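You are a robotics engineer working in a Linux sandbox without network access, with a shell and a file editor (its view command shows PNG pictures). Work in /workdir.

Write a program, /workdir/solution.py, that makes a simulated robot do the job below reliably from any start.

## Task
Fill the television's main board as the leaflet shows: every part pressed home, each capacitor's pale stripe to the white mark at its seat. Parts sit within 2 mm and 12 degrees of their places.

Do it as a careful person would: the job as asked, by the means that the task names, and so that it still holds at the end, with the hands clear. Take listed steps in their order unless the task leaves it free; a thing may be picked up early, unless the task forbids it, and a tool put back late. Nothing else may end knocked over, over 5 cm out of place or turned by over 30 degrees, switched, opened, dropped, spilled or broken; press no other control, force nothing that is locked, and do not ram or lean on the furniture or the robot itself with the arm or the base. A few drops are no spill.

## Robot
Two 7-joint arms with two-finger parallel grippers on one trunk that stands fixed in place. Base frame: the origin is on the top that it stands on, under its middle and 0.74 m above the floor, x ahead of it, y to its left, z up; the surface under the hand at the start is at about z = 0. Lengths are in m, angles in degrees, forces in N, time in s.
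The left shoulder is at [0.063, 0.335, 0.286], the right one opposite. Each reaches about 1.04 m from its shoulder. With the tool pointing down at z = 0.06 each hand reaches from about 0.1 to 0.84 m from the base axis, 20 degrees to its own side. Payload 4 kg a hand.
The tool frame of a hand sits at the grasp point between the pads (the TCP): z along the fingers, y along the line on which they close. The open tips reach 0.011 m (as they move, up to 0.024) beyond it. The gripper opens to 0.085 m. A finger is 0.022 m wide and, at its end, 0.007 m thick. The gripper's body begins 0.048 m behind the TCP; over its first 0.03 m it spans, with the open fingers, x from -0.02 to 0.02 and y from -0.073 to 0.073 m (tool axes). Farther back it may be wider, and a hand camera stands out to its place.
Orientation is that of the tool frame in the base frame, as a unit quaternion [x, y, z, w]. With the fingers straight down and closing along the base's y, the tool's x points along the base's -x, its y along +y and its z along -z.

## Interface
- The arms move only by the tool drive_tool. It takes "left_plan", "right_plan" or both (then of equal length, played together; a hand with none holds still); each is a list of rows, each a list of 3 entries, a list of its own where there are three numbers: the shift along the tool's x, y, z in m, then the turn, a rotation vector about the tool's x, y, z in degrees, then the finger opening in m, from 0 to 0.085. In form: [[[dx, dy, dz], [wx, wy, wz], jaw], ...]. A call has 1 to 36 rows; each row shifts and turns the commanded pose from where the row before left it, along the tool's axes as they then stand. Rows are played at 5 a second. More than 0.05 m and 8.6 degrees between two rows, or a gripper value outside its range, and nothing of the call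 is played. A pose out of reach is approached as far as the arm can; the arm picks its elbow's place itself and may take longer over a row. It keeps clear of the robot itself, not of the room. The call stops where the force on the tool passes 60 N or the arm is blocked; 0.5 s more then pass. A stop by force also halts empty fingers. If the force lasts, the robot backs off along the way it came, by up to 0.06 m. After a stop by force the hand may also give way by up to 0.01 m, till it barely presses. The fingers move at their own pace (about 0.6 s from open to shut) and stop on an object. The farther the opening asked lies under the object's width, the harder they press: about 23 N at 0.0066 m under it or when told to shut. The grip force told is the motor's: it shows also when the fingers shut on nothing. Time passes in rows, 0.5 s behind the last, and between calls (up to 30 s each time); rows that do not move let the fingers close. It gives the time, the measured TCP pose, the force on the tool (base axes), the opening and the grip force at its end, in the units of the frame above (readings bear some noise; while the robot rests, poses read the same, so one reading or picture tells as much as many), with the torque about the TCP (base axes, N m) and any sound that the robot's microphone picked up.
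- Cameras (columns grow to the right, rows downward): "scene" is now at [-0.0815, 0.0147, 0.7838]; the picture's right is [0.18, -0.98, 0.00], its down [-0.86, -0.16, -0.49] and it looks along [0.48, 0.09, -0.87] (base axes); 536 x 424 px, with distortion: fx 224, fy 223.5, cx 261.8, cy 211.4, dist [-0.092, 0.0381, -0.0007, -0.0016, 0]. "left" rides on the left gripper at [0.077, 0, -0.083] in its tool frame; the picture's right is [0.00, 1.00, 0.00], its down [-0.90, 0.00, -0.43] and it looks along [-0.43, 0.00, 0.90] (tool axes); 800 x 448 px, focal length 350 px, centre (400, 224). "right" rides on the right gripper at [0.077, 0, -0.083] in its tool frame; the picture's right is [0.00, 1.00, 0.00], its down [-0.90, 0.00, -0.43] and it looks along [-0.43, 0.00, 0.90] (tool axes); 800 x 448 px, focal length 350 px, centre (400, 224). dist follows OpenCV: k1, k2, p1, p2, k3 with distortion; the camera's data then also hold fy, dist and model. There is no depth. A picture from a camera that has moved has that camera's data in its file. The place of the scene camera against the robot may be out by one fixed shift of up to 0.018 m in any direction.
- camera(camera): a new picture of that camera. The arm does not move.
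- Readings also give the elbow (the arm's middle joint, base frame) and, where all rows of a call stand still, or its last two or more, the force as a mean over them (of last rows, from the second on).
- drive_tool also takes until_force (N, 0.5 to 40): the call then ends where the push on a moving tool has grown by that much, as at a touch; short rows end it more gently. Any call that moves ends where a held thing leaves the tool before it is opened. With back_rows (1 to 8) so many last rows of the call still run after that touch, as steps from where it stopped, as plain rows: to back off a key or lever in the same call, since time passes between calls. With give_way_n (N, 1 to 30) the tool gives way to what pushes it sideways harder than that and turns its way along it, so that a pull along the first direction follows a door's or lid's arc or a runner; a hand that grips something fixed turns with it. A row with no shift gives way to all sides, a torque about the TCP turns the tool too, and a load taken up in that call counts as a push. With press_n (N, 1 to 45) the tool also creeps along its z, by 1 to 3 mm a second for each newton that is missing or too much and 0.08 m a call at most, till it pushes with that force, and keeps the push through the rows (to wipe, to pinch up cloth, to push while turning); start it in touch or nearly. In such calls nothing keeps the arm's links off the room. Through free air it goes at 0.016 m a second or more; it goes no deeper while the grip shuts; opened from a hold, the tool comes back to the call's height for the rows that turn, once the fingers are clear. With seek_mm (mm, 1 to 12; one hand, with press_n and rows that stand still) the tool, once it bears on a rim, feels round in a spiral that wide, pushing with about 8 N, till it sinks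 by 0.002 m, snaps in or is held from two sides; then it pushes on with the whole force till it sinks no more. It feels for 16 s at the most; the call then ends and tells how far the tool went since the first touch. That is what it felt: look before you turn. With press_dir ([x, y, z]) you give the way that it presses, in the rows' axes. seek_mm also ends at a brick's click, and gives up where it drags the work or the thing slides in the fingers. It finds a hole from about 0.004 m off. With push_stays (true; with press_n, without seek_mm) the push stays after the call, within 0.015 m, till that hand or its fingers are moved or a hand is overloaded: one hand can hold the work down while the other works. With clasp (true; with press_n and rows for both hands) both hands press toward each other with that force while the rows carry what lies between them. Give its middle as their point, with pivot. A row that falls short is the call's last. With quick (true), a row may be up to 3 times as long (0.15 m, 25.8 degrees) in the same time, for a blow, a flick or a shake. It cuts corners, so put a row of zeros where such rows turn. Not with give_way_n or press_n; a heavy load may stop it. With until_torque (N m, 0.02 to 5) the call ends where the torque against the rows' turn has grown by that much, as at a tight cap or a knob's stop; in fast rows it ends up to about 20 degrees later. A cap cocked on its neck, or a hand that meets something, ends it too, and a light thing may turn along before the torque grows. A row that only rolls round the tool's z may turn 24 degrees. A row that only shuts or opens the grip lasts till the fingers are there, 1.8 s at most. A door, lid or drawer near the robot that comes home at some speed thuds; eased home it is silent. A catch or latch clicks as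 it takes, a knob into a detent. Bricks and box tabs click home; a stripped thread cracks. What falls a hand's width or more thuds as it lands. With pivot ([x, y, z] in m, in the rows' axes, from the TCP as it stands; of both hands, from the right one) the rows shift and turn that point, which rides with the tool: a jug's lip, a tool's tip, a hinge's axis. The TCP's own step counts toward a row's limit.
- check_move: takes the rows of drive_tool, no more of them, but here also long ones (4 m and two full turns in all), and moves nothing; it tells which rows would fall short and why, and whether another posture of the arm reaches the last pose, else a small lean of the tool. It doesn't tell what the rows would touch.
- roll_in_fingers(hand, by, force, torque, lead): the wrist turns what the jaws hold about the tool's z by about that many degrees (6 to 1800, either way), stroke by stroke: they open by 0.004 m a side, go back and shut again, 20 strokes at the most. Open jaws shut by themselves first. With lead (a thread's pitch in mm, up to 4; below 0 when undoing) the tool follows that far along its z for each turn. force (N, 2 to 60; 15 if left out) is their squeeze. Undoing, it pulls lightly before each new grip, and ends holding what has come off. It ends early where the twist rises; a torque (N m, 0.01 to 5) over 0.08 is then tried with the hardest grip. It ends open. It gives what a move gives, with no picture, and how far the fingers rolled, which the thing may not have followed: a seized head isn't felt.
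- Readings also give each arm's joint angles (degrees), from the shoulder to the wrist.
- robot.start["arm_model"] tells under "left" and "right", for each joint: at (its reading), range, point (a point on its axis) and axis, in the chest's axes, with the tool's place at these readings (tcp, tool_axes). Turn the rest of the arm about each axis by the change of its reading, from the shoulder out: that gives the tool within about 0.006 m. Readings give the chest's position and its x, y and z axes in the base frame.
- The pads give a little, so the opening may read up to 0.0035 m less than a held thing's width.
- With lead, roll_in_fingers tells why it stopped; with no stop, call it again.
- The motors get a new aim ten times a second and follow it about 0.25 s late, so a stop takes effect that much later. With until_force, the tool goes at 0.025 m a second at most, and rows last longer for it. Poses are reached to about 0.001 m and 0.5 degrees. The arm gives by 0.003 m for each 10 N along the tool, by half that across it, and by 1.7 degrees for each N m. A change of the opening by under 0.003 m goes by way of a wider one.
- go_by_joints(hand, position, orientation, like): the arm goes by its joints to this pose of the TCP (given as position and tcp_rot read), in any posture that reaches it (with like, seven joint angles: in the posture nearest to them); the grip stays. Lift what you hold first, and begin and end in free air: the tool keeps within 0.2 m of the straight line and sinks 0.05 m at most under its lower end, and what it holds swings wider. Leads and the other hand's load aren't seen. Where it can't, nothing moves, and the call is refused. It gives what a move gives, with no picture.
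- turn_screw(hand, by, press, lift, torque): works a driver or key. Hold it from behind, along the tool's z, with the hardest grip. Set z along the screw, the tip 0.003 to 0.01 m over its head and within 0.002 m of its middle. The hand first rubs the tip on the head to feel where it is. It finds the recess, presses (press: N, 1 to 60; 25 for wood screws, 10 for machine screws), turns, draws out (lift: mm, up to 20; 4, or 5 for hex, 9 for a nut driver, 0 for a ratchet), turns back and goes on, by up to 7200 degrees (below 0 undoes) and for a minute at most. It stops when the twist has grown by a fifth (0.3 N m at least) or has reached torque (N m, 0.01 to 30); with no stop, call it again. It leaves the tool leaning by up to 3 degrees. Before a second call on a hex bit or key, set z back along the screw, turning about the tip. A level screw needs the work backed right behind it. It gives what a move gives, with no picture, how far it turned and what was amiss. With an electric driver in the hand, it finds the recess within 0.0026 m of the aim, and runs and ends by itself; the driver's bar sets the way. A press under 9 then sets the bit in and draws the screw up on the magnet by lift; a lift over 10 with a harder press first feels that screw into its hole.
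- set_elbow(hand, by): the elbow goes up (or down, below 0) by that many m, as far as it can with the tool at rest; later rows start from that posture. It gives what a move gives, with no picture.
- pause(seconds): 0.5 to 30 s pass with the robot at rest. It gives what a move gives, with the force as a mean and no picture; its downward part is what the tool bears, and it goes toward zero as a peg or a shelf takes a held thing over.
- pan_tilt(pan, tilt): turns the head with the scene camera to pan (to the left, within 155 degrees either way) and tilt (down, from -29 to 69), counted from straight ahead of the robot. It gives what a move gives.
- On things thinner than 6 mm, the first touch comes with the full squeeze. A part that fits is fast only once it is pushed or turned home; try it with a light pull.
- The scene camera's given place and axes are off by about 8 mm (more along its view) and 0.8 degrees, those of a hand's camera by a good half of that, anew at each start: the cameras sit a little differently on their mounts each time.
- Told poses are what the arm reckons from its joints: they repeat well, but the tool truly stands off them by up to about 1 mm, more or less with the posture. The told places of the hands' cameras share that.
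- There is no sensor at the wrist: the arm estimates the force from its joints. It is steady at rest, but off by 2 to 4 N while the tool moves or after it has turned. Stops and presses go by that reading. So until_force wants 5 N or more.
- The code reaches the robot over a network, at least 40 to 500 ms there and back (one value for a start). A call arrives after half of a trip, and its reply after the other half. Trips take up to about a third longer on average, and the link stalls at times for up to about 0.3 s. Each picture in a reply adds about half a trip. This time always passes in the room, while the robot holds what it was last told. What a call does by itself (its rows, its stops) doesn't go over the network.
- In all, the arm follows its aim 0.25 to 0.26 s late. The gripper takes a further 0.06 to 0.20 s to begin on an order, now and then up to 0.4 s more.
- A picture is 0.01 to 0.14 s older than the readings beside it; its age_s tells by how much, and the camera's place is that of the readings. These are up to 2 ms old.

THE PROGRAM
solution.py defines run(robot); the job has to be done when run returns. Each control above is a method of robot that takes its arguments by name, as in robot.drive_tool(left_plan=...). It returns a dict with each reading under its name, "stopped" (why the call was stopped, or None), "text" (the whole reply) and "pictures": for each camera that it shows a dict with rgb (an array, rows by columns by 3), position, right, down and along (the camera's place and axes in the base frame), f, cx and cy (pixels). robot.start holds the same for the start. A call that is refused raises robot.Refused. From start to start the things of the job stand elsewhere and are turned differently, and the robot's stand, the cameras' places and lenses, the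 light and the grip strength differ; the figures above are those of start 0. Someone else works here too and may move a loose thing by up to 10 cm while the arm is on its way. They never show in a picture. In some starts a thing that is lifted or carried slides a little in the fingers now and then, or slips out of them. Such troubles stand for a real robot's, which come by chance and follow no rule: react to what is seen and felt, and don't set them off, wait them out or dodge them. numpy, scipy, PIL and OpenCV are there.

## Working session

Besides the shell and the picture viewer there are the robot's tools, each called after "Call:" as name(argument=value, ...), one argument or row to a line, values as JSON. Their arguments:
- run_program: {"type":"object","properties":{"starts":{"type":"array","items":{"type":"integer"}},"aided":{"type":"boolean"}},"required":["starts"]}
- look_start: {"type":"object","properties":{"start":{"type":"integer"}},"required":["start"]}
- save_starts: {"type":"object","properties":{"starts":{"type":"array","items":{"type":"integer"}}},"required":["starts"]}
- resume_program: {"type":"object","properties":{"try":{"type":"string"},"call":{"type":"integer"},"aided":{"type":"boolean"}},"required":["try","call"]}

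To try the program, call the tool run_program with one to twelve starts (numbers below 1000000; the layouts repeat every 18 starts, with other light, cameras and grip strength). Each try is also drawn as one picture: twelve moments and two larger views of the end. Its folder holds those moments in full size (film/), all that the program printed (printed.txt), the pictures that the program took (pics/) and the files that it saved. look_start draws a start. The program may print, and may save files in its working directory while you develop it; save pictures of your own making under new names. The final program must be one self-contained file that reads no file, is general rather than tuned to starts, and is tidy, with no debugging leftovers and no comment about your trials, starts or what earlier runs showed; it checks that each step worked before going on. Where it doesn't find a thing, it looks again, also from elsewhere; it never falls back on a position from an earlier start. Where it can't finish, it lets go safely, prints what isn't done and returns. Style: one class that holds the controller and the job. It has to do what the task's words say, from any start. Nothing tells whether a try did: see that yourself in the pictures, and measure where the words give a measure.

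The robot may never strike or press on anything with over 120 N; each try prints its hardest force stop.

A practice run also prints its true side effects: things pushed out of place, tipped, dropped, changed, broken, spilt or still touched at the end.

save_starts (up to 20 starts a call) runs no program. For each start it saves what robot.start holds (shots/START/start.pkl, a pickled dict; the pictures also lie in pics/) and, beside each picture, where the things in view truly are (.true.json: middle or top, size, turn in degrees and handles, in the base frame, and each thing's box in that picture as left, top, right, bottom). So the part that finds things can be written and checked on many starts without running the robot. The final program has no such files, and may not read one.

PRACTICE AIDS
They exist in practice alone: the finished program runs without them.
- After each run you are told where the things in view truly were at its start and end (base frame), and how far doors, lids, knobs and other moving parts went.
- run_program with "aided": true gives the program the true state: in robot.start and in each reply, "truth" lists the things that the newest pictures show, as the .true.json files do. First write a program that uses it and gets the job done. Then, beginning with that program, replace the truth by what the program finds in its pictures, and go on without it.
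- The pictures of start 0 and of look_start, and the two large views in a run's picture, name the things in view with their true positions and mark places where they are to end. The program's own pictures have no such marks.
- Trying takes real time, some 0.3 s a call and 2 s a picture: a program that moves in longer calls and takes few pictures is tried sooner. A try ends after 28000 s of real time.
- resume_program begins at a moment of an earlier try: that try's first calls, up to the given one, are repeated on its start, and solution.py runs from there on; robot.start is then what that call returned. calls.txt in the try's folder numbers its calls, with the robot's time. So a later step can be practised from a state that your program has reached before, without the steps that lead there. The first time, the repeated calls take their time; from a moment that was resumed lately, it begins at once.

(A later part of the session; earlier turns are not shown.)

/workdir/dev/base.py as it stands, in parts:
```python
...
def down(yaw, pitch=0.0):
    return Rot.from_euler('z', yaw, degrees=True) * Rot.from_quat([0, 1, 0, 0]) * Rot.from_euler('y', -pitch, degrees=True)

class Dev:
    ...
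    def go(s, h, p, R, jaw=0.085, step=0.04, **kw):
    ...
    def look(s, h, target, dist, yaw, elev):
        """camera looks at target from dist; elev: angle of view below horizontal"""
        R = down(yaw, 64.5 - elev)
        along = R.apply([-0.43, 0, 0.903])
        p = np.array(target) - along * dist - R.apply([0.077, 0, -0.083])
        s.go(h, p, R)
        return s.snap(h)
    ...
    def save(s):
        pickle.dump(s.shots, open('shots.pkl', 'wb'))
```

View /workdir/tmp/a.png

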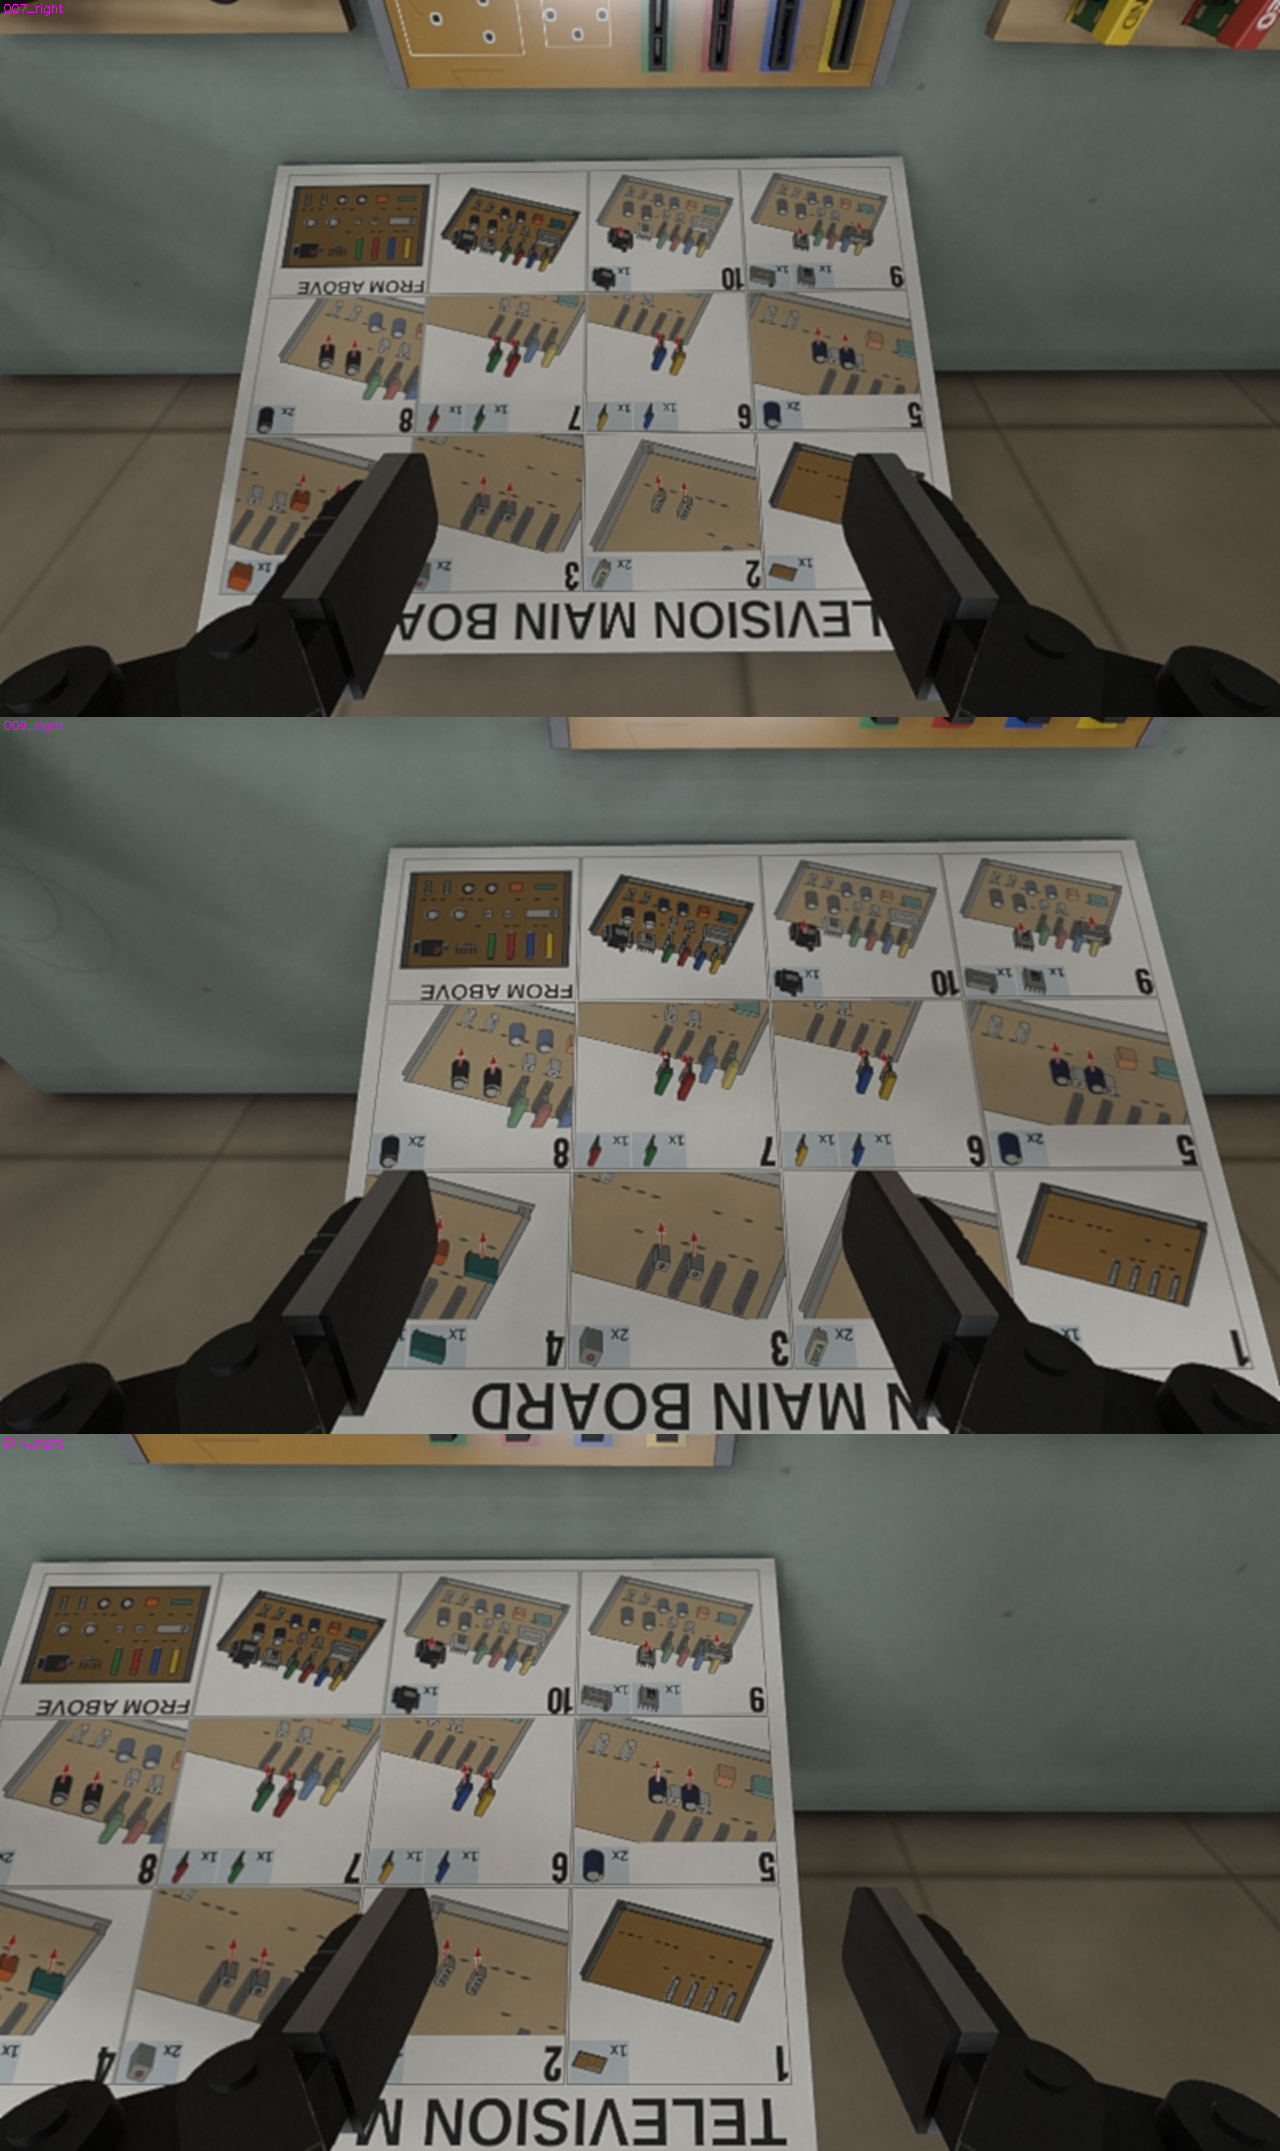

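View /workdir/tmp/b.png

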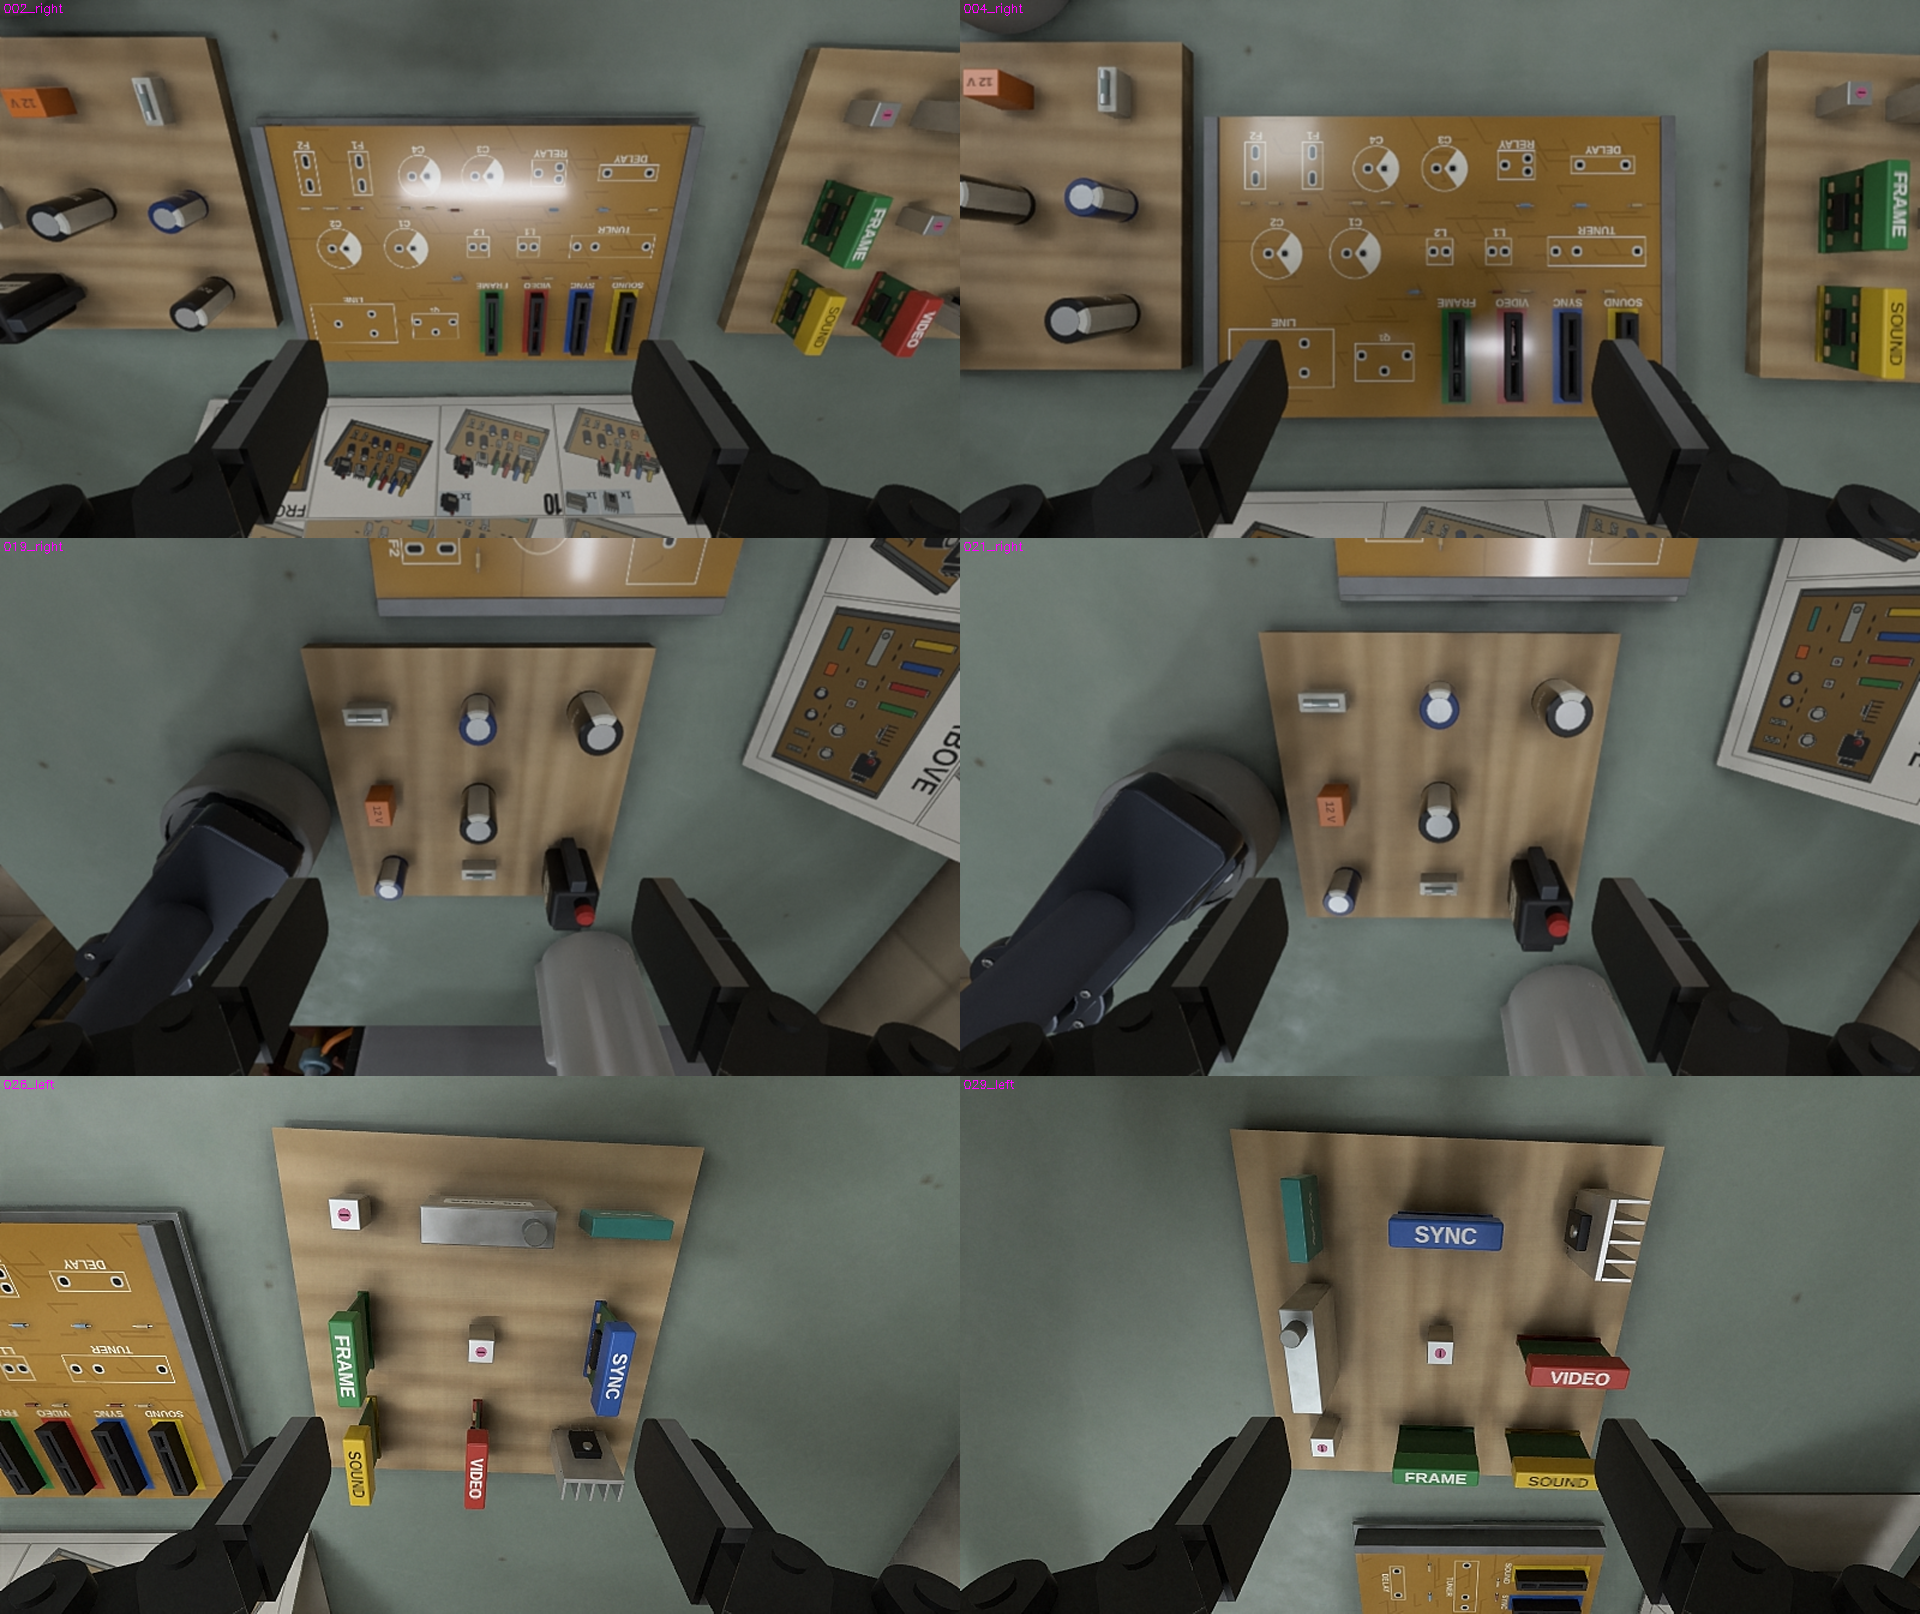

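```bash
cd /workdir; cat dev/base.py > solution.py; cat >> solution.py <<'EOF'

def run(robot):
    d = Dev(robot)
    T = {t['name']: t for t in robot.start['truth']}
    def frame(t):
        a = np.radians(t['yaw'])
        return np.array(t['centre'][:2] + [0.02]), np.array([np.cos(a), np.sin(a), 0]), np.array([-np.sin(a), np.cos(a), 0])
    B, ex, ey = frame(T['main board'])
    d.go('right', [0.3, -0.35, 0.35], down(-45))
    for yaw in (-45, -135, -225):
        d.look('left', B, 0.27, yaw, 64.5)
        for u in (-0.07, 0.07):
            d.look('left', B + ex * u, 0.19, yaw, 64.5)
    d.go('left', B + [0, 0, 0.15], down(-135))
    for u in (-0.07, 0.07):
        for v in (-0.03, 0.05):
            d.look('left', B + ex * u + ey * v, 0.15, -45, 88)
    S, sx, sy = frame(T['tuner can']); S = S + sy * 0.068
    d.look('left', S, 0.26, -45, 88)
    for yaw in (-45, -90, -135, -180, -225, -270):
        d.look('left', S, 0.22, yaw, 64.5)
    d.go('left', [0.45, 0.45, 0.3], down(-135))
    d.go('right', [0.3, 0.0, 0.35], down(-45))
    for yaw in (-45, -135, -225):
        d.look('right', B, 0.27, yaw, 64.5)
        d.look('right', B + ex * 0.07, 0.19, yaw, 64.5)
    d.look('right', B, 0.25, -135, 85)
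    S, sx, sy = frame(T['relay']); S = S + sy * 0.068
    for yaw in (-90, -135, -180, -225):
        d.look('right', S, 0.22, yaw, 64.5)
    d.look('right', S + sx * 0.06 + sy * 0.08, 0.21, -135, 64.5)
    d.look('right', S + sx * 0.06 + sy * 0.08, 0.21, -45, 64.5)
    d.save()
EOF
```

```text
(no output)
```

Call:
run_program(
  starts=[5],
  aided=true,
)

```text
start 5: the program ran to its end; ended at 105 s after 70 calls; force stops 0; side effects: none; picture: runs/004_start5/film.png
truly, at the start (base frame, m): main board middle [0.391, 0.116, 0.015], turned -133.0 degrees; fuse carrier middle [0.181, 0.025, 0.018], turned -135.0 degrees; fuse carrier middle [0.135, -0.116, 0.018], turned -135.0 degrees; coil can middle [0.474, 0.337, 0.021], turned -135.0 degrees; coil can middle [0.569, 0.336, 0.021], turned -135.0 degrees; relay middle [0.134, -0.021, 0.021], turned -135.0 degrees; delay line middle [0.568, 0.431, 0.024], turned -135.0 degrees; short capacitor middle [0.229, -0.023, 0.025], turned -135.0 degrees; short capacitor middle [0.087, -0.067, 0.025], turned -135.0 degrees; yellow signal card middle [0.571, 0.241, 0.031], turned -135.0 degrees; blue signal card middle [0.616, 0.383, 0.031], turned -135.0 degrees; red signal card middle [0.617, 0.288, 0.031], turned -135.0 degrees; green signal card middle [0.523, 0.289, 0.031], turned -135.0 degrees; tall capacitor middle [0.182, -0.069, 0.03], turned -135.0 degrees; tall capacitor middle [0.276, -0.072, 0.03], turned -135.0 degrees; tuner can middle [0.521, 0.384, 0.035], turned -135.0 degrees
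truly, at the end (base frame, m): main board middle [0.391, 0.116, 0.015], turned -133.0 degrees; fuse carrier middle [0.181, 0.025, 0.018], turned -135.0 degrees; fuse carrier middle [0.135, -0.116, 0.018], turned -135.0 degrees; coil can middle [0.474, 0.337, 0.021], turned -135.0 degrees; coil can middle [0.569, 0.336, 0.021], turned -135.0 degrees; relay middle [0.134, -0.021, 0.021], turned -135.0 degrees; delay line middle [0.568, 0.431, 0.024], turned -135.0 degrees; short capacitor middle [0.229, -0.023, 0.025], turned -135.0 degrees; short capacitor middle [0.087, -0.067, 0.025], turned -135.0 degrees; yellow signal card middle [0.571, 0.241, 0.031], turned -135.0 degrees; blue signal card middle [0.616, 0.383, 0.031], turned -135.0 degrees; red signal card middle [0.617, 0.288, 0.031], turned -135.0 degrees; green signal card middle [0.523, 0.289, 0.031], turned -135.0 degrees; tall capacitor middle [0.182, -0.069, 0.03], turned -135.0 degrees; tall capacitor middle [0.276, -0.072, 0.03], turned -135.0 degrees; tuner can middle [0.521, 0.384, 0.035], turned -135.0 degrees
7] F [1.4, 1.5, 1.8] pics [] t 68.0 real 1.6
snap 20 right real 1.4
go right [0.3399 0.0681 0.1086] err [ 0.2633  0.8714 -0.37  ] [0.     0.     0.0282] None [49.0, 37.0, -8.9, 94.3, 7.0, 49.2, 74.2] F [-0.2, 2.0, 2.1] pics [] t 70.8 real 1.5
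snap 21 right real 1.1
go right [0.4186 0.1436 0.1808] err [-0.3479 -0.1479  0.59  ] [ 0.3175  0.1315 -0.0282] None [59.5, 44.4, 14.4, 64.0, -10.8, 72.6, -0.9] F [0.3, 4.7, 1.8] pics [] t 74.5 real 2.7
snap 22 right real 1.7
go right [0.3466 0.0681 0.1086] err [ 0.3165 -0.3286  0.73  ] [0.     0.     0.3332] None [62.5, 36.9, 13.2, 94.2, -10.3, 50.0, -0.6] F [0.0, 5.2, 0.2] pics [] t 76.7 real 1.7
snap 23 right real 1.3
go right [0.4186 0.0884 0.1808] err [-0.4479  0.1479 -0.31  ] [-0.0439 -0.1059 -0.3332] None [69.1, 41.8, 37.2, 75.8, -25.3, 70.6, -75.4] F [0.0, 6.2, -1.6] pics [] t 80.5 real 3.3
snap 24 right real 1.6
go right [0.3466 0.0615 0.1086] err [ 0.2165 -0.2818 -0.47  ] [0.2994 0.124  0.0282] None [77.0, 39.9, 37.1, 96.3, -28.6, 53.4, -74.0] F [-0.2, 5.6, 1.7] pics [] t 82.5 real 1.7
snap 25 right real 1.3
go right [0.3759 0.1009 0.1644] err [0.6488 0.1488 0.9087] [-0.4668 -0.2777 -0.3511] None [65.6, 27.2, 13.6, 104.0, -4.9, 29.6, -5.4] F [0.4, 6.8, 0.8] pics [] t 86.3 real 3.6
snap 26 right real 1.9
go right [ 0.1821 -0.0515  0.1357] err [-1.6833  0.1833 -0.56  ] [0.081  0.4052 0.1621] None [65.1, 15.0, -1.2, 127.0, 0.1, 37.7, 23.6] F [1.3, 4.8, 1.4] pics [] t 89.1 real 2.7
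snap 27 right real 1.5
go right [ 0.1945 -0.0566  0.1357] err [0.8717 0.8382 0.14  ] [ 0.3432 -0.2298 -0.0282] None [69.9, 15.2, 8.3, 126.5, -4.0, 38.6, -13.8] F [-2.1, 6.3, 0.3] pics [] t 91.7 real 2.6
snap 28 right real 2.4
go right [ 0.1997 -0.0691  0.1357] err [-0.5833  0.2833  0.14  ] [-0.1146  0.3438  0.1146] None [79.0, 14.3, 20.4, 128.6, -7.5, 38.1, -53.4] F [-0.9, 6.3, 0.1] pics [] t 94.5 real 2.4
snap 29 right real 1.7
go right [ 0.1945 -0.0815  0.1357] err [ 0.2717 -0.0717  0.04  ] [-0.2993 -0.124  -0.2273] None [85.8, 13.6, 29.5, 130.8, -11.1, 38.1, -93.0] F [0.3, 6.1, -0.2] pics [] t 97.1 real 2.2
snap 30 right real 2.7
go right [ 0.2056 -0.1587  0.1266] err [-0.3299  0.0737 -0.23  ] [-0.2194  0.5296  0.1836] None [61.7, 7.5, 13.3, 140.8, -2.9, 31.5, -1.2] F [1.1, 7.1, 1.0] pics [] t 100.9 real 3.5
snap 31 right real 1.1
go right [ 0.1868 -0.1587  0.1266] err [ 0.3791 -0.3263 -0.53  ] [ 0.0877  0.2118 -0.0776] None [53.8, 6.7, 1.2, 141.8, -0.6, 31.6, 83.0] F [-1.1, 2.6, 3.5] pics [] t 104.7 real 3.0
snap 32 right real 1.4
```

```bash
cd /workdir; cat > dev/shotmont.py <<'EOF'
import sys,cv2,numpy as np,pickle
out,cols,scale,f=sys.argv[1],int(sys.argv[2]),float(sys.argv[3]),sys.argv[4]
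S=pickle.load(open(f,'rb'))
crop=None;ims=[]
for a in sys.argv[5:]:
    if ',' in a: crop=list(map(int,a.split(',')));continue
    i=list(S[int(a)]['pictures'].values())[0]['rgb'][:,:,::-1]
    if crop: i=i[crop[1]:crop[3],crop[0]:crop[2]]
    i=cv2.resize(i,None,fx=scale,fy=scale,interpolation=cv2.INTER_CUBIC if scale>1 else cv2.INTER_AREA)
    cv2.putText(i,a,(3,14),0,0.5,(255,0,255),1); ims.append(i)
H=max(i.shape[0] for i in ims);W=max(i.shape[1] for i in ims)
ims=[cv2.copyMakeBorder(i,0,H-i.shape[0],0,W-i.shape[1],cv2.BORDER_CONSTANT) for i in ims]
while len(ims)%cols: ims.append(ims[0]*0)
cv2.imwrite(out,np.vstack([np.hstack(ims[i:i+cols]) for i in range(0,len(ims),cols)]))
EOF
python3 dev/shotmont.py tmp/a.png 2 1.2 runs/004_start5/shots.pkl 1 2 10 12 14 18 30 32
```

```text
(no output)
```

View /workdir/tmp/a.png

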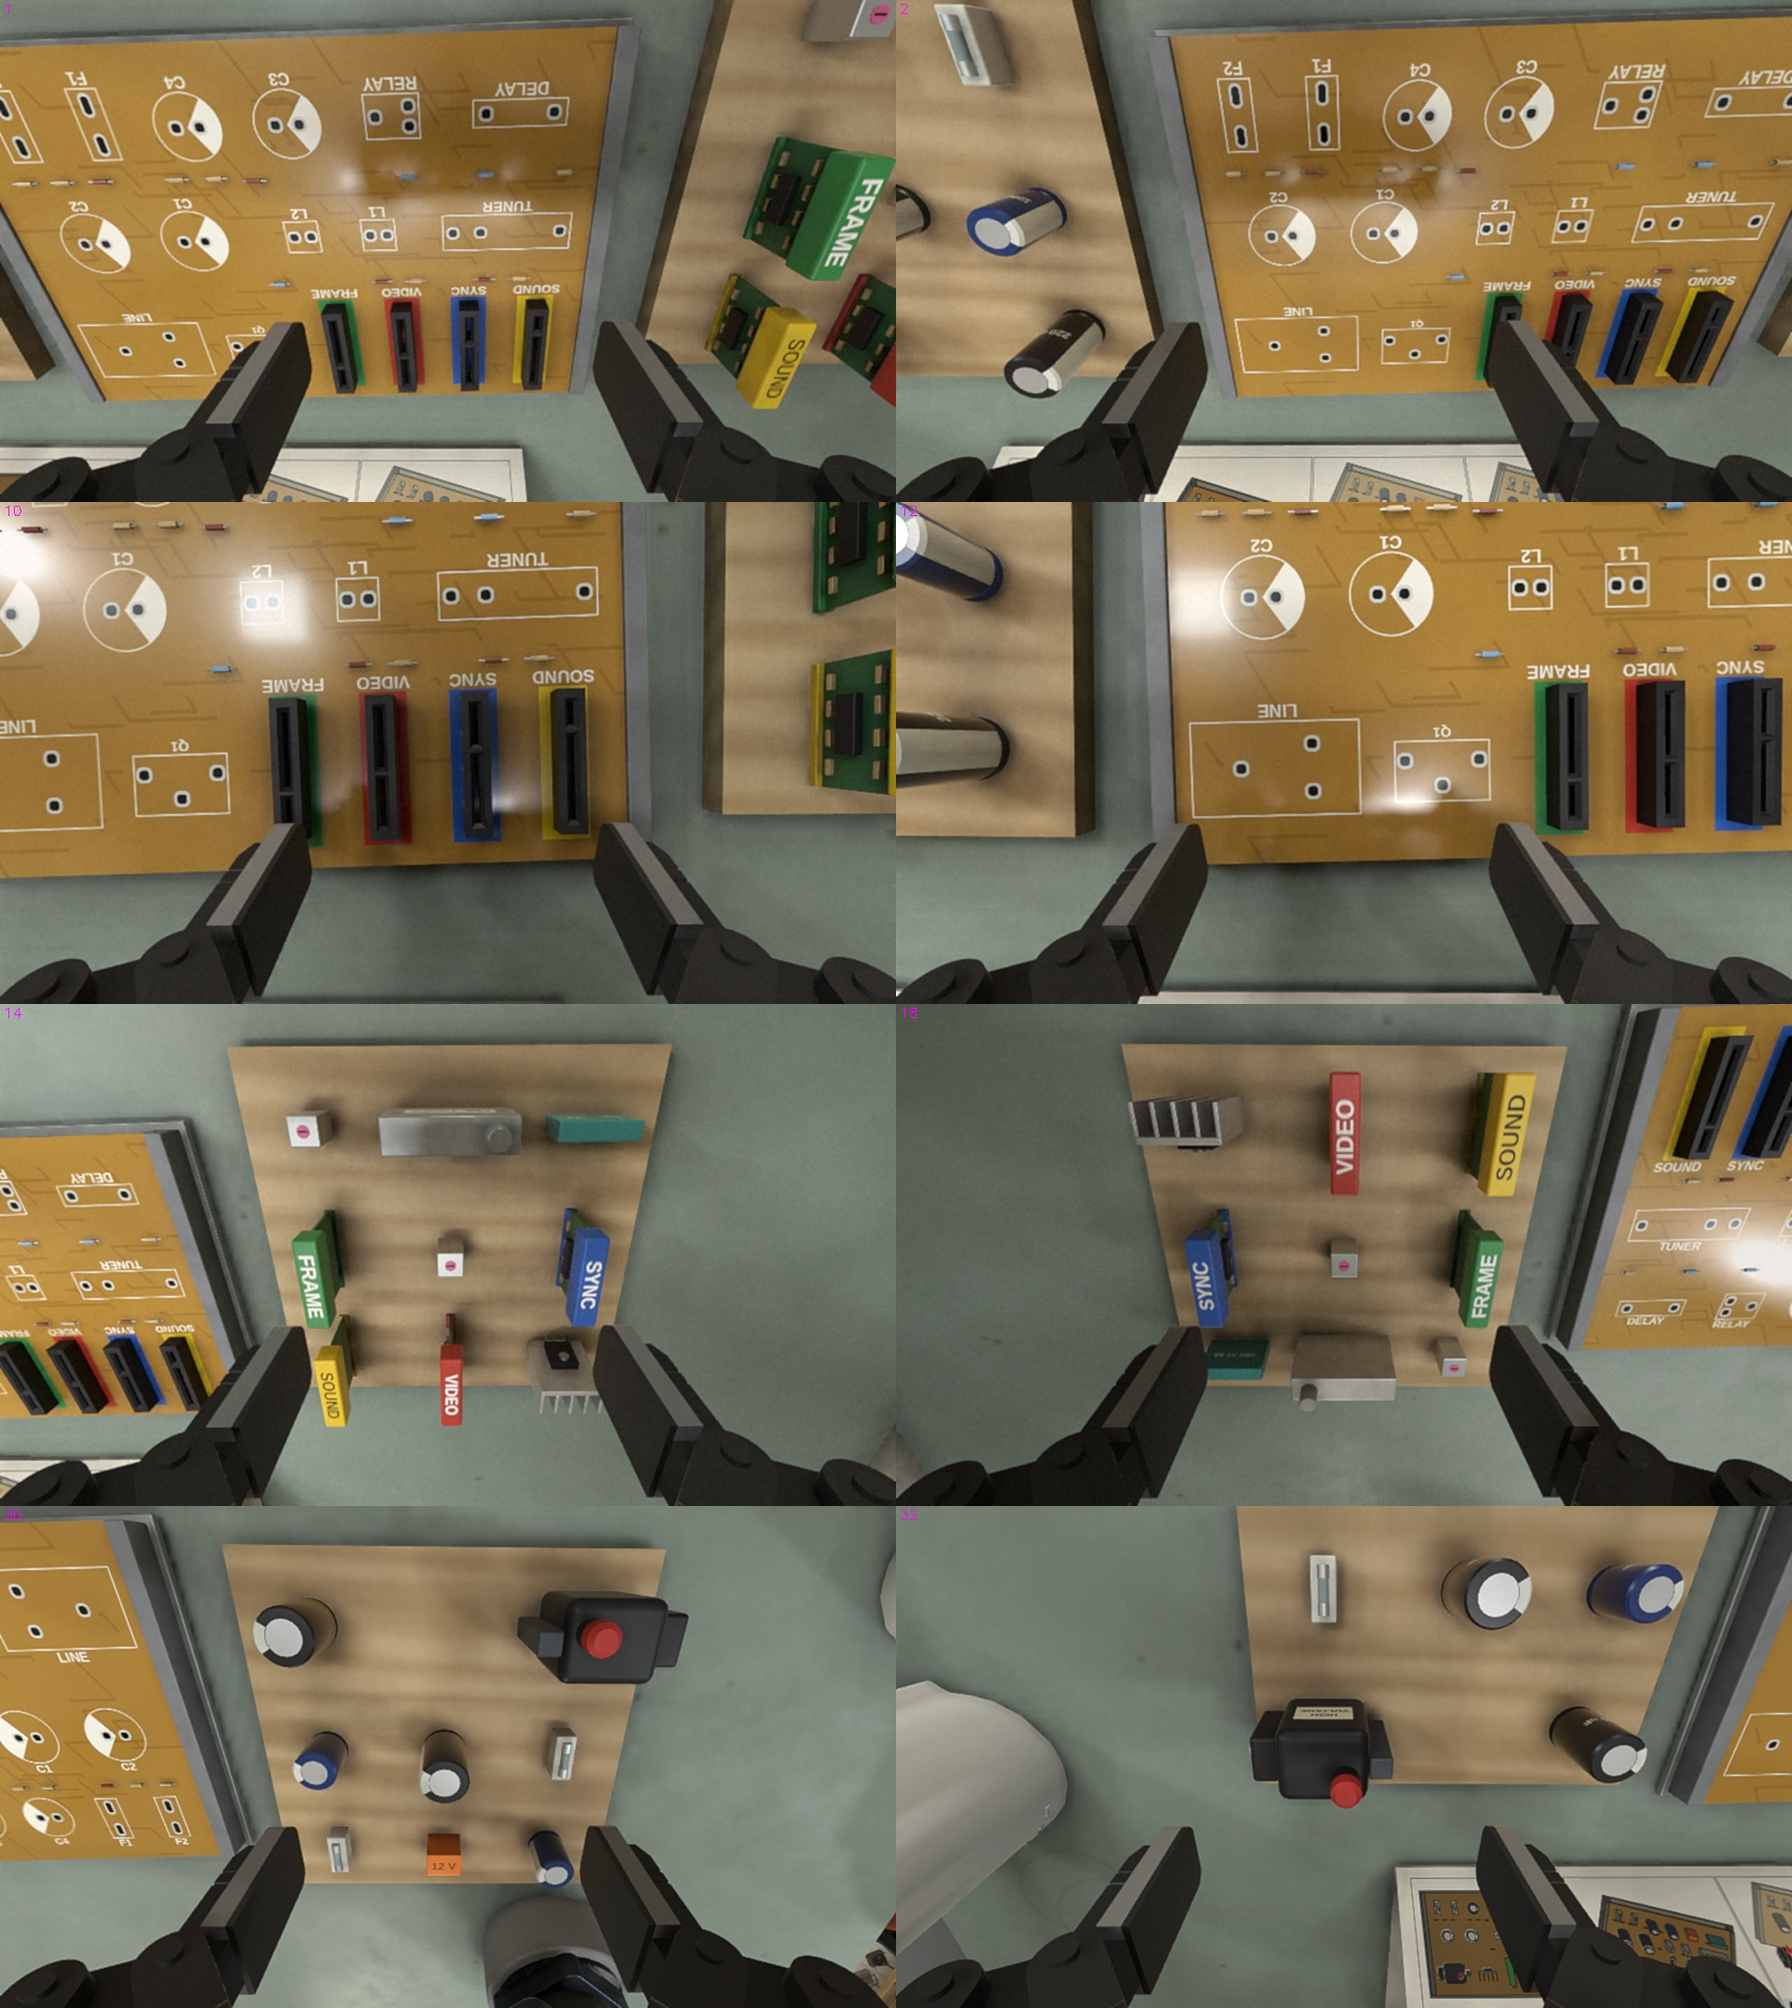

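```bash
cd /workdir; cat > dev/geo.py <<'EOF'
import numpy as np, cv2, pickle
from scipy.spatial.transform import Rotation as Rot
np.set_printoptions(precision=2, suppress=True, linewidth=200)
def T(R, p):
    M = np.eye(4); M[:3, :3] = R; M[:3, 3] = p; return M
def X(v): return T(Rot.from_rotvec(v[3:6], degrees=True).as_matrix(), v[:3])
def camT(p):
    R = np.array([p['right'], p['down'], p['along']]).T
    return T(Rot.from_matrix(R).as_matrix(), np.array(p['position']) * 1000)
def ap(M, P): return np.asarray(P, float) @ M[:3, :3].T + M[:3, 3]
def proj(C, P, f=350.4, c=(399.5, 223.5), k=0):
    q = ap(np.linalg.inv(C), P); u = q[..., :2] / q[..., 2:]
    return u * (1 + k * (u ** 2).sum(-1, keepdims=True)) * f + c
def rect(img, C, B, x0, x1, y0, y1, z, res, **kw):
    xs, ys = np.meshgrid(np.arange(x0, x1 + 1e-6, res), np.arange(y0, y1 + 1e-6, res))
    uv = proj(C, ap(B, np.stack([xs, ys, xs * 0 + z], -1)), **kw).astype(np.float32)
    return cv2.remap(img, uv[..., 0], uv[..., 1], cv2.INTER_CUBIC)
def load(f):
    S = pickle.load(open(f, 'rb'))
    return [dict(list(s['pictures'].values())[0], hand=list(s['pictures'])[0]) for s in S]
EOF
cat > tmp/t1.py <<'EOF'
import sys; sys.path.insert(0,'dev')
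from geo import *
P=load('runs/004_start5/shots.pkl')
B=X(np.array([391,116,0,0,0,-133.]))
ims=[rect(P[i]['rgb'],camT(P[i]),B,-160,160,-110,110,20,0.25) for i in (0,6)]
im=ims[0][:,:,::-1].copy()
g=cv2.GaussianBlur(ims[0][:,:,1].astype(np.float32),(0,0),1)
r=np.hypot(*np.meshgrid(*[np.arange(-14,15)*.25]*2))
t=cv2.GaussianBlur(np.where(r<2,0,np.where(r<3.2,1,.5)).astype(np.float32),(0,0),1.5)
n=cv2.matchTemplate(g,t,cv2.TM_CCOEFF_NORMED)
ys,xs=np.nonzero((n>0.6)&(n==cv2.dilate(n,np.ones((15,15)))))
for x,y in zip(xs,ys):
    print((x+14)*.25-160,(y+14)*.25-110,round(float(n[y,x]),2),end=' | ');cv2.circle(im,(x+14,y+14),3,(255,0,255),-1)
cv2.imwrite('tmp/a.png',im[::-1])
EOF
python3 tmp/t1.py
```

```text
-48.25 -73.0 0.65 | 110.75 -71.5 0.62 | -101.25 -69.0 0.67 | 75.75 -68.75 0.61 | -56.75 -65.25 0.97 | -42.5 -61.25 0.95 | -88.75 -61.0 0.97 | -116.75 -60.75 0.96 | 31.75 -59.75 0.82 | 41.75 -59.75 0.94 | -10.5 -59.5 0.76 | -0.5 -59.5 0.95 | -56.5 -57.25 0.96 | 110.75 -55.5 0.61 | 75.75 -52.5 0.63 | -152.25 -45.25 0.65 | -39.25 -19.25 0.68 | -3.0 -19.25 0.62 | -6.25 -8.25 0.97 | 2.0 -8.25 0.95 | -42.25 -8.0 0.95 | -34.25 -8.0 0.93 | -86.5 -7.75 0.96 | -73.5 -7.75 0.96 | 93.25 -7.75 0.79 | 103.25 -7.75 0.95 | -123.75 -7.5 0.96 | 45.0 -7.5 0.8 | 55.0 -7.5 0.96 | 62.0 27.0 0.62 | 81.5 47.75 0.93 | 70.25 51.25 0.61 | 46.5 55.5 0.91 | 18.25 56.0 0.91 | 97.0 60.75 0.61 | 32.5 65.25 0.92 | 81.75 66.0 0.92 | 102.75 67.0 0.66 | 68.0 86.5 0.61 | 35.5 87.0 0.63 | 134.75 88.75 0.61 | 137.0 96.75 0.61 | 
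```

View /workdir/tmp/a.png

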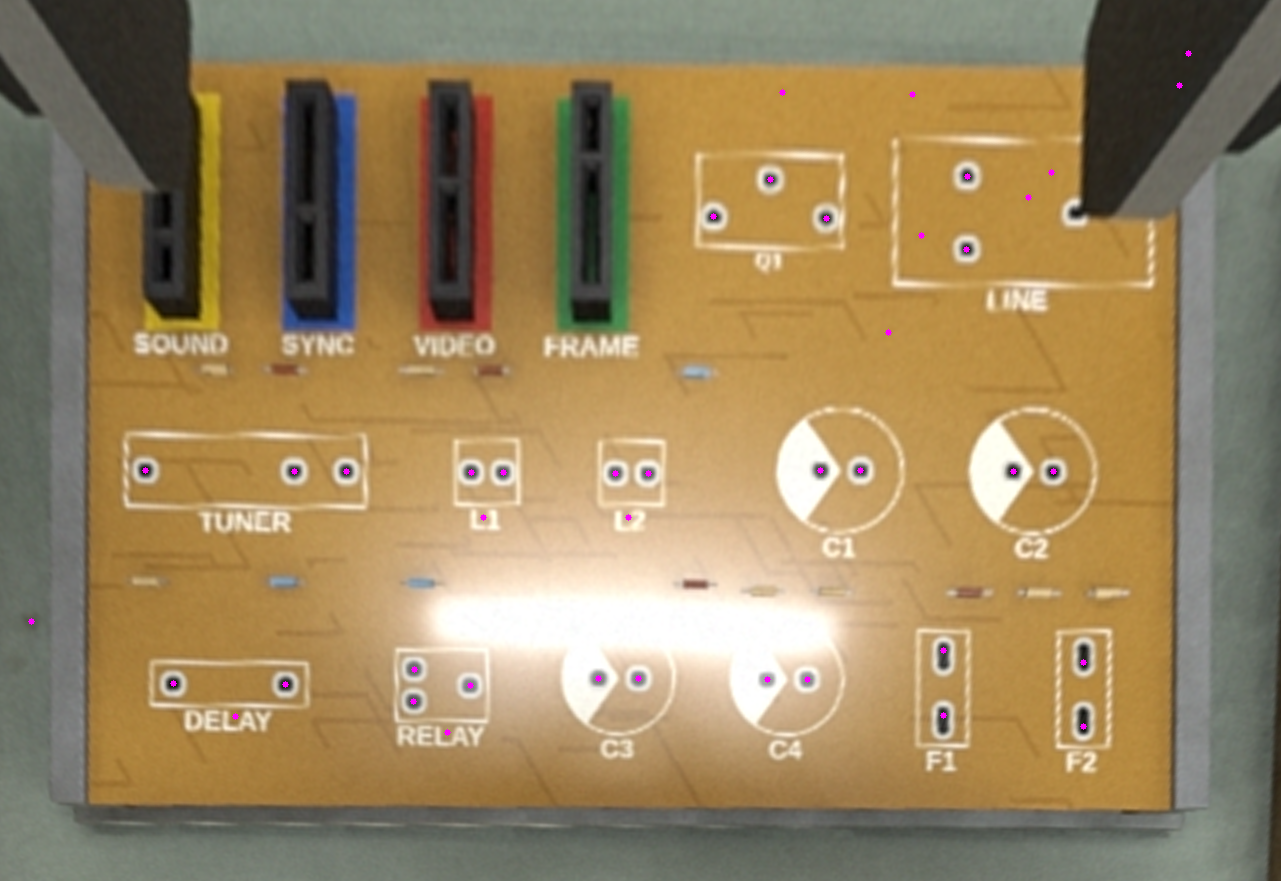

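```bash
cd /workdir; cat > dev/ba.py <<'EOF'
import sys; sys.path.insert(0,'dev')
from geo import *
from scipy.optimize import least_squares
P=load('runs/004_start5/shots.pkl')
H=np.array([[-116.75,-61],[-88.75,-61],[-56.75,-65.25],[-56.5,-57.25],[-42.5,-61.25],[-10.5,-59.5],[-.5,-59.5],[31.75,-59.75],[41.75,-59.75],
[-123.75,-7.5],[-86.5,-7.75],[-73.5,-7.75],[-42.25,-8],[-34.25,-8],[-6.25,-8.25],[2,-8.25],[45,-7.5],[55,-7.5],[93.25,-7.75],[103.25,-7.75],
[18.25,56],[46.5,55.5],[32.5,65.25],[81.5,47.75],[81.75,66],[108.7,56.8],[75.75,-69.7],[75.75,-53.7],[110.75,-70.5],[110.75,-54.5]])
res=.2
def tmpl(j):
    x,y=np.meshgrid(*[np.arange(-28,29)*res]*2)
    if j>=26: y=np.maximum(abs(y)-1.7,0)
    r=(abs(x)**2.6+abs(y)**2.6)**(1/2.6)
    return cv2.GaussianBlur(np.where(r<1.8,0,1.).astype(np.float32),(0,0),2),(r<2.8).astype(np.float32)
def detect(p,C,B,z,H,rad,kw):
    out={}
    for j,h in enumerate(H):
        w=5.6+rad
        uv=proj(C,ap(B,[*h,z]),**kw)
        if not(12<uv[0]<788 and 12<uv[1]<436):continue
        g=rect(p['rgb'][:,:,1].astype(np.float32),C,B,h[0]-w,h[0]+w,h[1]-w,h[1]+w,z,res,**kw)
        t,m=tmpl(j); n=np.nan_to_num(cv2.matchTemplate(g,t,cv2.TM_CCOEFF_NORMED,mask=m),posinf=0)
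        _,v,_,(x,y)=cv2.minMaxLoc(n)
        if v<.9 or min(x,y)<1 or max(x,y)>n.shape[0]-2:continue
        dx=.5*(n[y,x-1]-n[y,x+1])/(n[y,x-1]+n[y,x+1]-2*v);dy=.5*(n[y-1,x]-n[y+1,x])/(n[y-1,x]+n[y+1,x]-2*v)
        out[j]=proj(C,ap(B,[h[0]-rad+(x+dx)*res,h[1]-rad+(y+dy)*res,z]),**kw)
    return out
ids=list(range(0,13))+list(range(20,27))
Bv=np.array([391,116,20,0,0,-133.])
# per view free pose by voting + pnp
obs={}
r=np.hypot(*np.meshgrid(*[np.arange(-7,8)*.5]*2))
t=cv2.GaussianBlur(np.where(r<2,0,np.where(r<3.2,1,.5)).astype(np.float32),(0,0),.8)
for i in ids:
    C=camT(P[i]);B=X(Bv)
    g=rect(P[i]['rgb'][:,:,1].astype(np.float32),C,B,-160,160,-110,110,0,.5)
    n=cv2.matchTemplate(g,t,cv2.TM_CCOEFF_NORMED)
    ys,xs=np.nonzero((n>0.75)&(n==cv2.dilate(n,np.ones((9,9)))))
    D=np.c_[(xs+7)*.5-160,(ys+7)*.5-110]
    d=(D[:,None]-H[None]).reshape(-1,2);d=d[np.hypot(*d.T)<15]
    s=d[np.argmax((np.linalg.norm(d[:,None]-d[None],axis=2)<2).sum(1))]
    C=X(Bv)@X(np.r_[-s,0,0,0,0])@np.linalg.inv(X(Bv))@C
    for rad in (3,2,1):
        o=detect(P[i],C,B,0,H,rad,{})
        J=list(o);U=np.array([o[j] for j in J])
        sol=least_squares(lambda v:(proj(C@X(v),ap(B,np.c_[H[J],np.zeros(len(J))]))-U).ravel(),np.zeros(6),loss='soft_l1')
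        C=C@X(sol.x)
    obs[i]=(J,U);print(i,len(J),np.abs(sol.fun).max().round(2),end='; ')
print()
def un(v):
    return v[:6],v[6:18].reshape(2,6),v[18:26].reshape(2,4),v[26:86].reshape(30,2),v[86:].reshape(-1,6)
def f(v):
    b,m,k,h,e=un(v);out=[]
    for n,i in enumerate(ids):
        J,U=obs[i];a=int(P[i]['hand']=='right')
        C=camT(P[i])@X(m[a]);C=T(np.eye(3),e[n,:3])@C@X(np.r_[0,0,0,e[n,3:]])
        out.append((proj(C,ap(X(Bv+b),np.c_[(H+h)[J],np.zeros(len(J))]),350.4+k[a,0],(399.5+k[a,1],223.5+k[a,2]),k[a,3]/100)-U).ravel()/.1)
    out+= [(e/[.4,.4,.4,.05,.05,.05]).ravel(),h.ravel()/5,b[[0,1,5]]/.3]
    return np.concatenate(out)
sol=least_squares(f,np.zeros(86+6*len(ids)),loss='soft_l1',f_scale=2)
b,m,k,h,e=un(sol.x)
N=sum(2*len(obs[i][0]) for i in ids)
print('rms px',sol.fun[:N].std()*.1,'board',Bv+b);print('mount',m);print('intr',k);print((H+h).T);print(e)
pickle.dump((Bv+b,m,k,H+h,dict(zip(ids,e))),open('tmp/ba.pkl','wb'))
EOF
python3 dev/ba.py
```

```text
0 29 0.55; 1 27 1.07; 2 27 0.51; 3 28 0.61; 4 27 0.63; 5 20 1.0; 6 25 0.49; 7 25 0.93; 8 25 0.91; 9 21 0.43; 10 14 0.95; 11 26 1.05; 12 16 0.96; 20 30 0.57; 21 30 0.8; 22 30 0.64; 23 19 0.93; 24 26 0.6; 25 28 0.81; 26 30 0.72; 
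rms px 0.07083744774302157 board [ 390.85  115.92   18.19    0.03   -0.01 -133.01]
mount [[-1.09  1.04  2.87  0.39 -0.1   0.19]
 [ 1.64 -0.38  0.12 -0.39  0.31  0.17]]
intr [[-0.48  0.16 -0.14 -0.02]
 [-0.35  0.15 -0.02 -0.02]]
[[-115.24  -87.2   -55.19  -55.12  -41.16   -9.08    0.93   32.97   42.97 -121.73  -84.69  -71.68  -40.64  -32.63   -4.59    3.43   46.47   56.49   94.5   104.52   20.04   48.08   34.15   83.05
    83.21  110.16   76.92   77.07  111.96  112.11]
 [ -60.59  -60.86  -65.18  -57.17  -61.31  -59.58  -59.68  -59.99  -60.09   -7.49   -7.84   -7.95   -8.25   -8.31   -8.6    -8.65   -8.04   -8.15   -8.49   -8.61   54.78   54.51   64.19   46.68
    64.7    55.42  -70.41  -54.38  -70.72  -54.71]]
[[-0.26  0.21 -0.01  0.05 -0.02  0.  ]
 [-0.25  0.45 -0.12  0.02 -0.    0.  ]
 [-0.43  0.45  0.05  0.01 -0.03 -0.01]
 [-0.09  0.   -0.08 -0.01 -0.02 -0.02]
 [ 0.    0.17  0.03 -0.02  0.02 -0.02]
 [-0.5   0.11  0.03  0.    0.01 -0.  ]
 [-0.53  0.12  0.03 -0.02  0.02  0.03]
 [-0.21  0.03  0.19 -0.    0.01  0.01]
 [-0.68  0.23  0.15 -0.02  0.01 -0.  ]
 [-0.05 -0.03 -0.17  0.    0.02  0.  ]
 [ 0.02 -0.01  0.2   0.   -0.   -0.01]
 [-0.02 -0.01 -0.12 -0.03 -0.02  0.01]
 [-0.07  0.03 -0.18  0.03 -0.01  0.02]
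 [ 0.76 -0.71 -0.31 -0.02  0.    0.02]
 [ 0.44 -0.58 -0.23 -0.04  0.    0.02]
 [ 0.42 -0.21  0.18  0.02  0.01  0.  ]
 [ 0.3   0.09 -0.04  0.03  0.01  0.  ]
 [ 0.91 -0.06  0.12  0.01 -0.03 -0.04]
 [ 0.9  -0.15  0.22 -0.01 -0.02 -0.02]
 [ 0.13 -0.16  0.04 -0.    0.02  0.01]]
```

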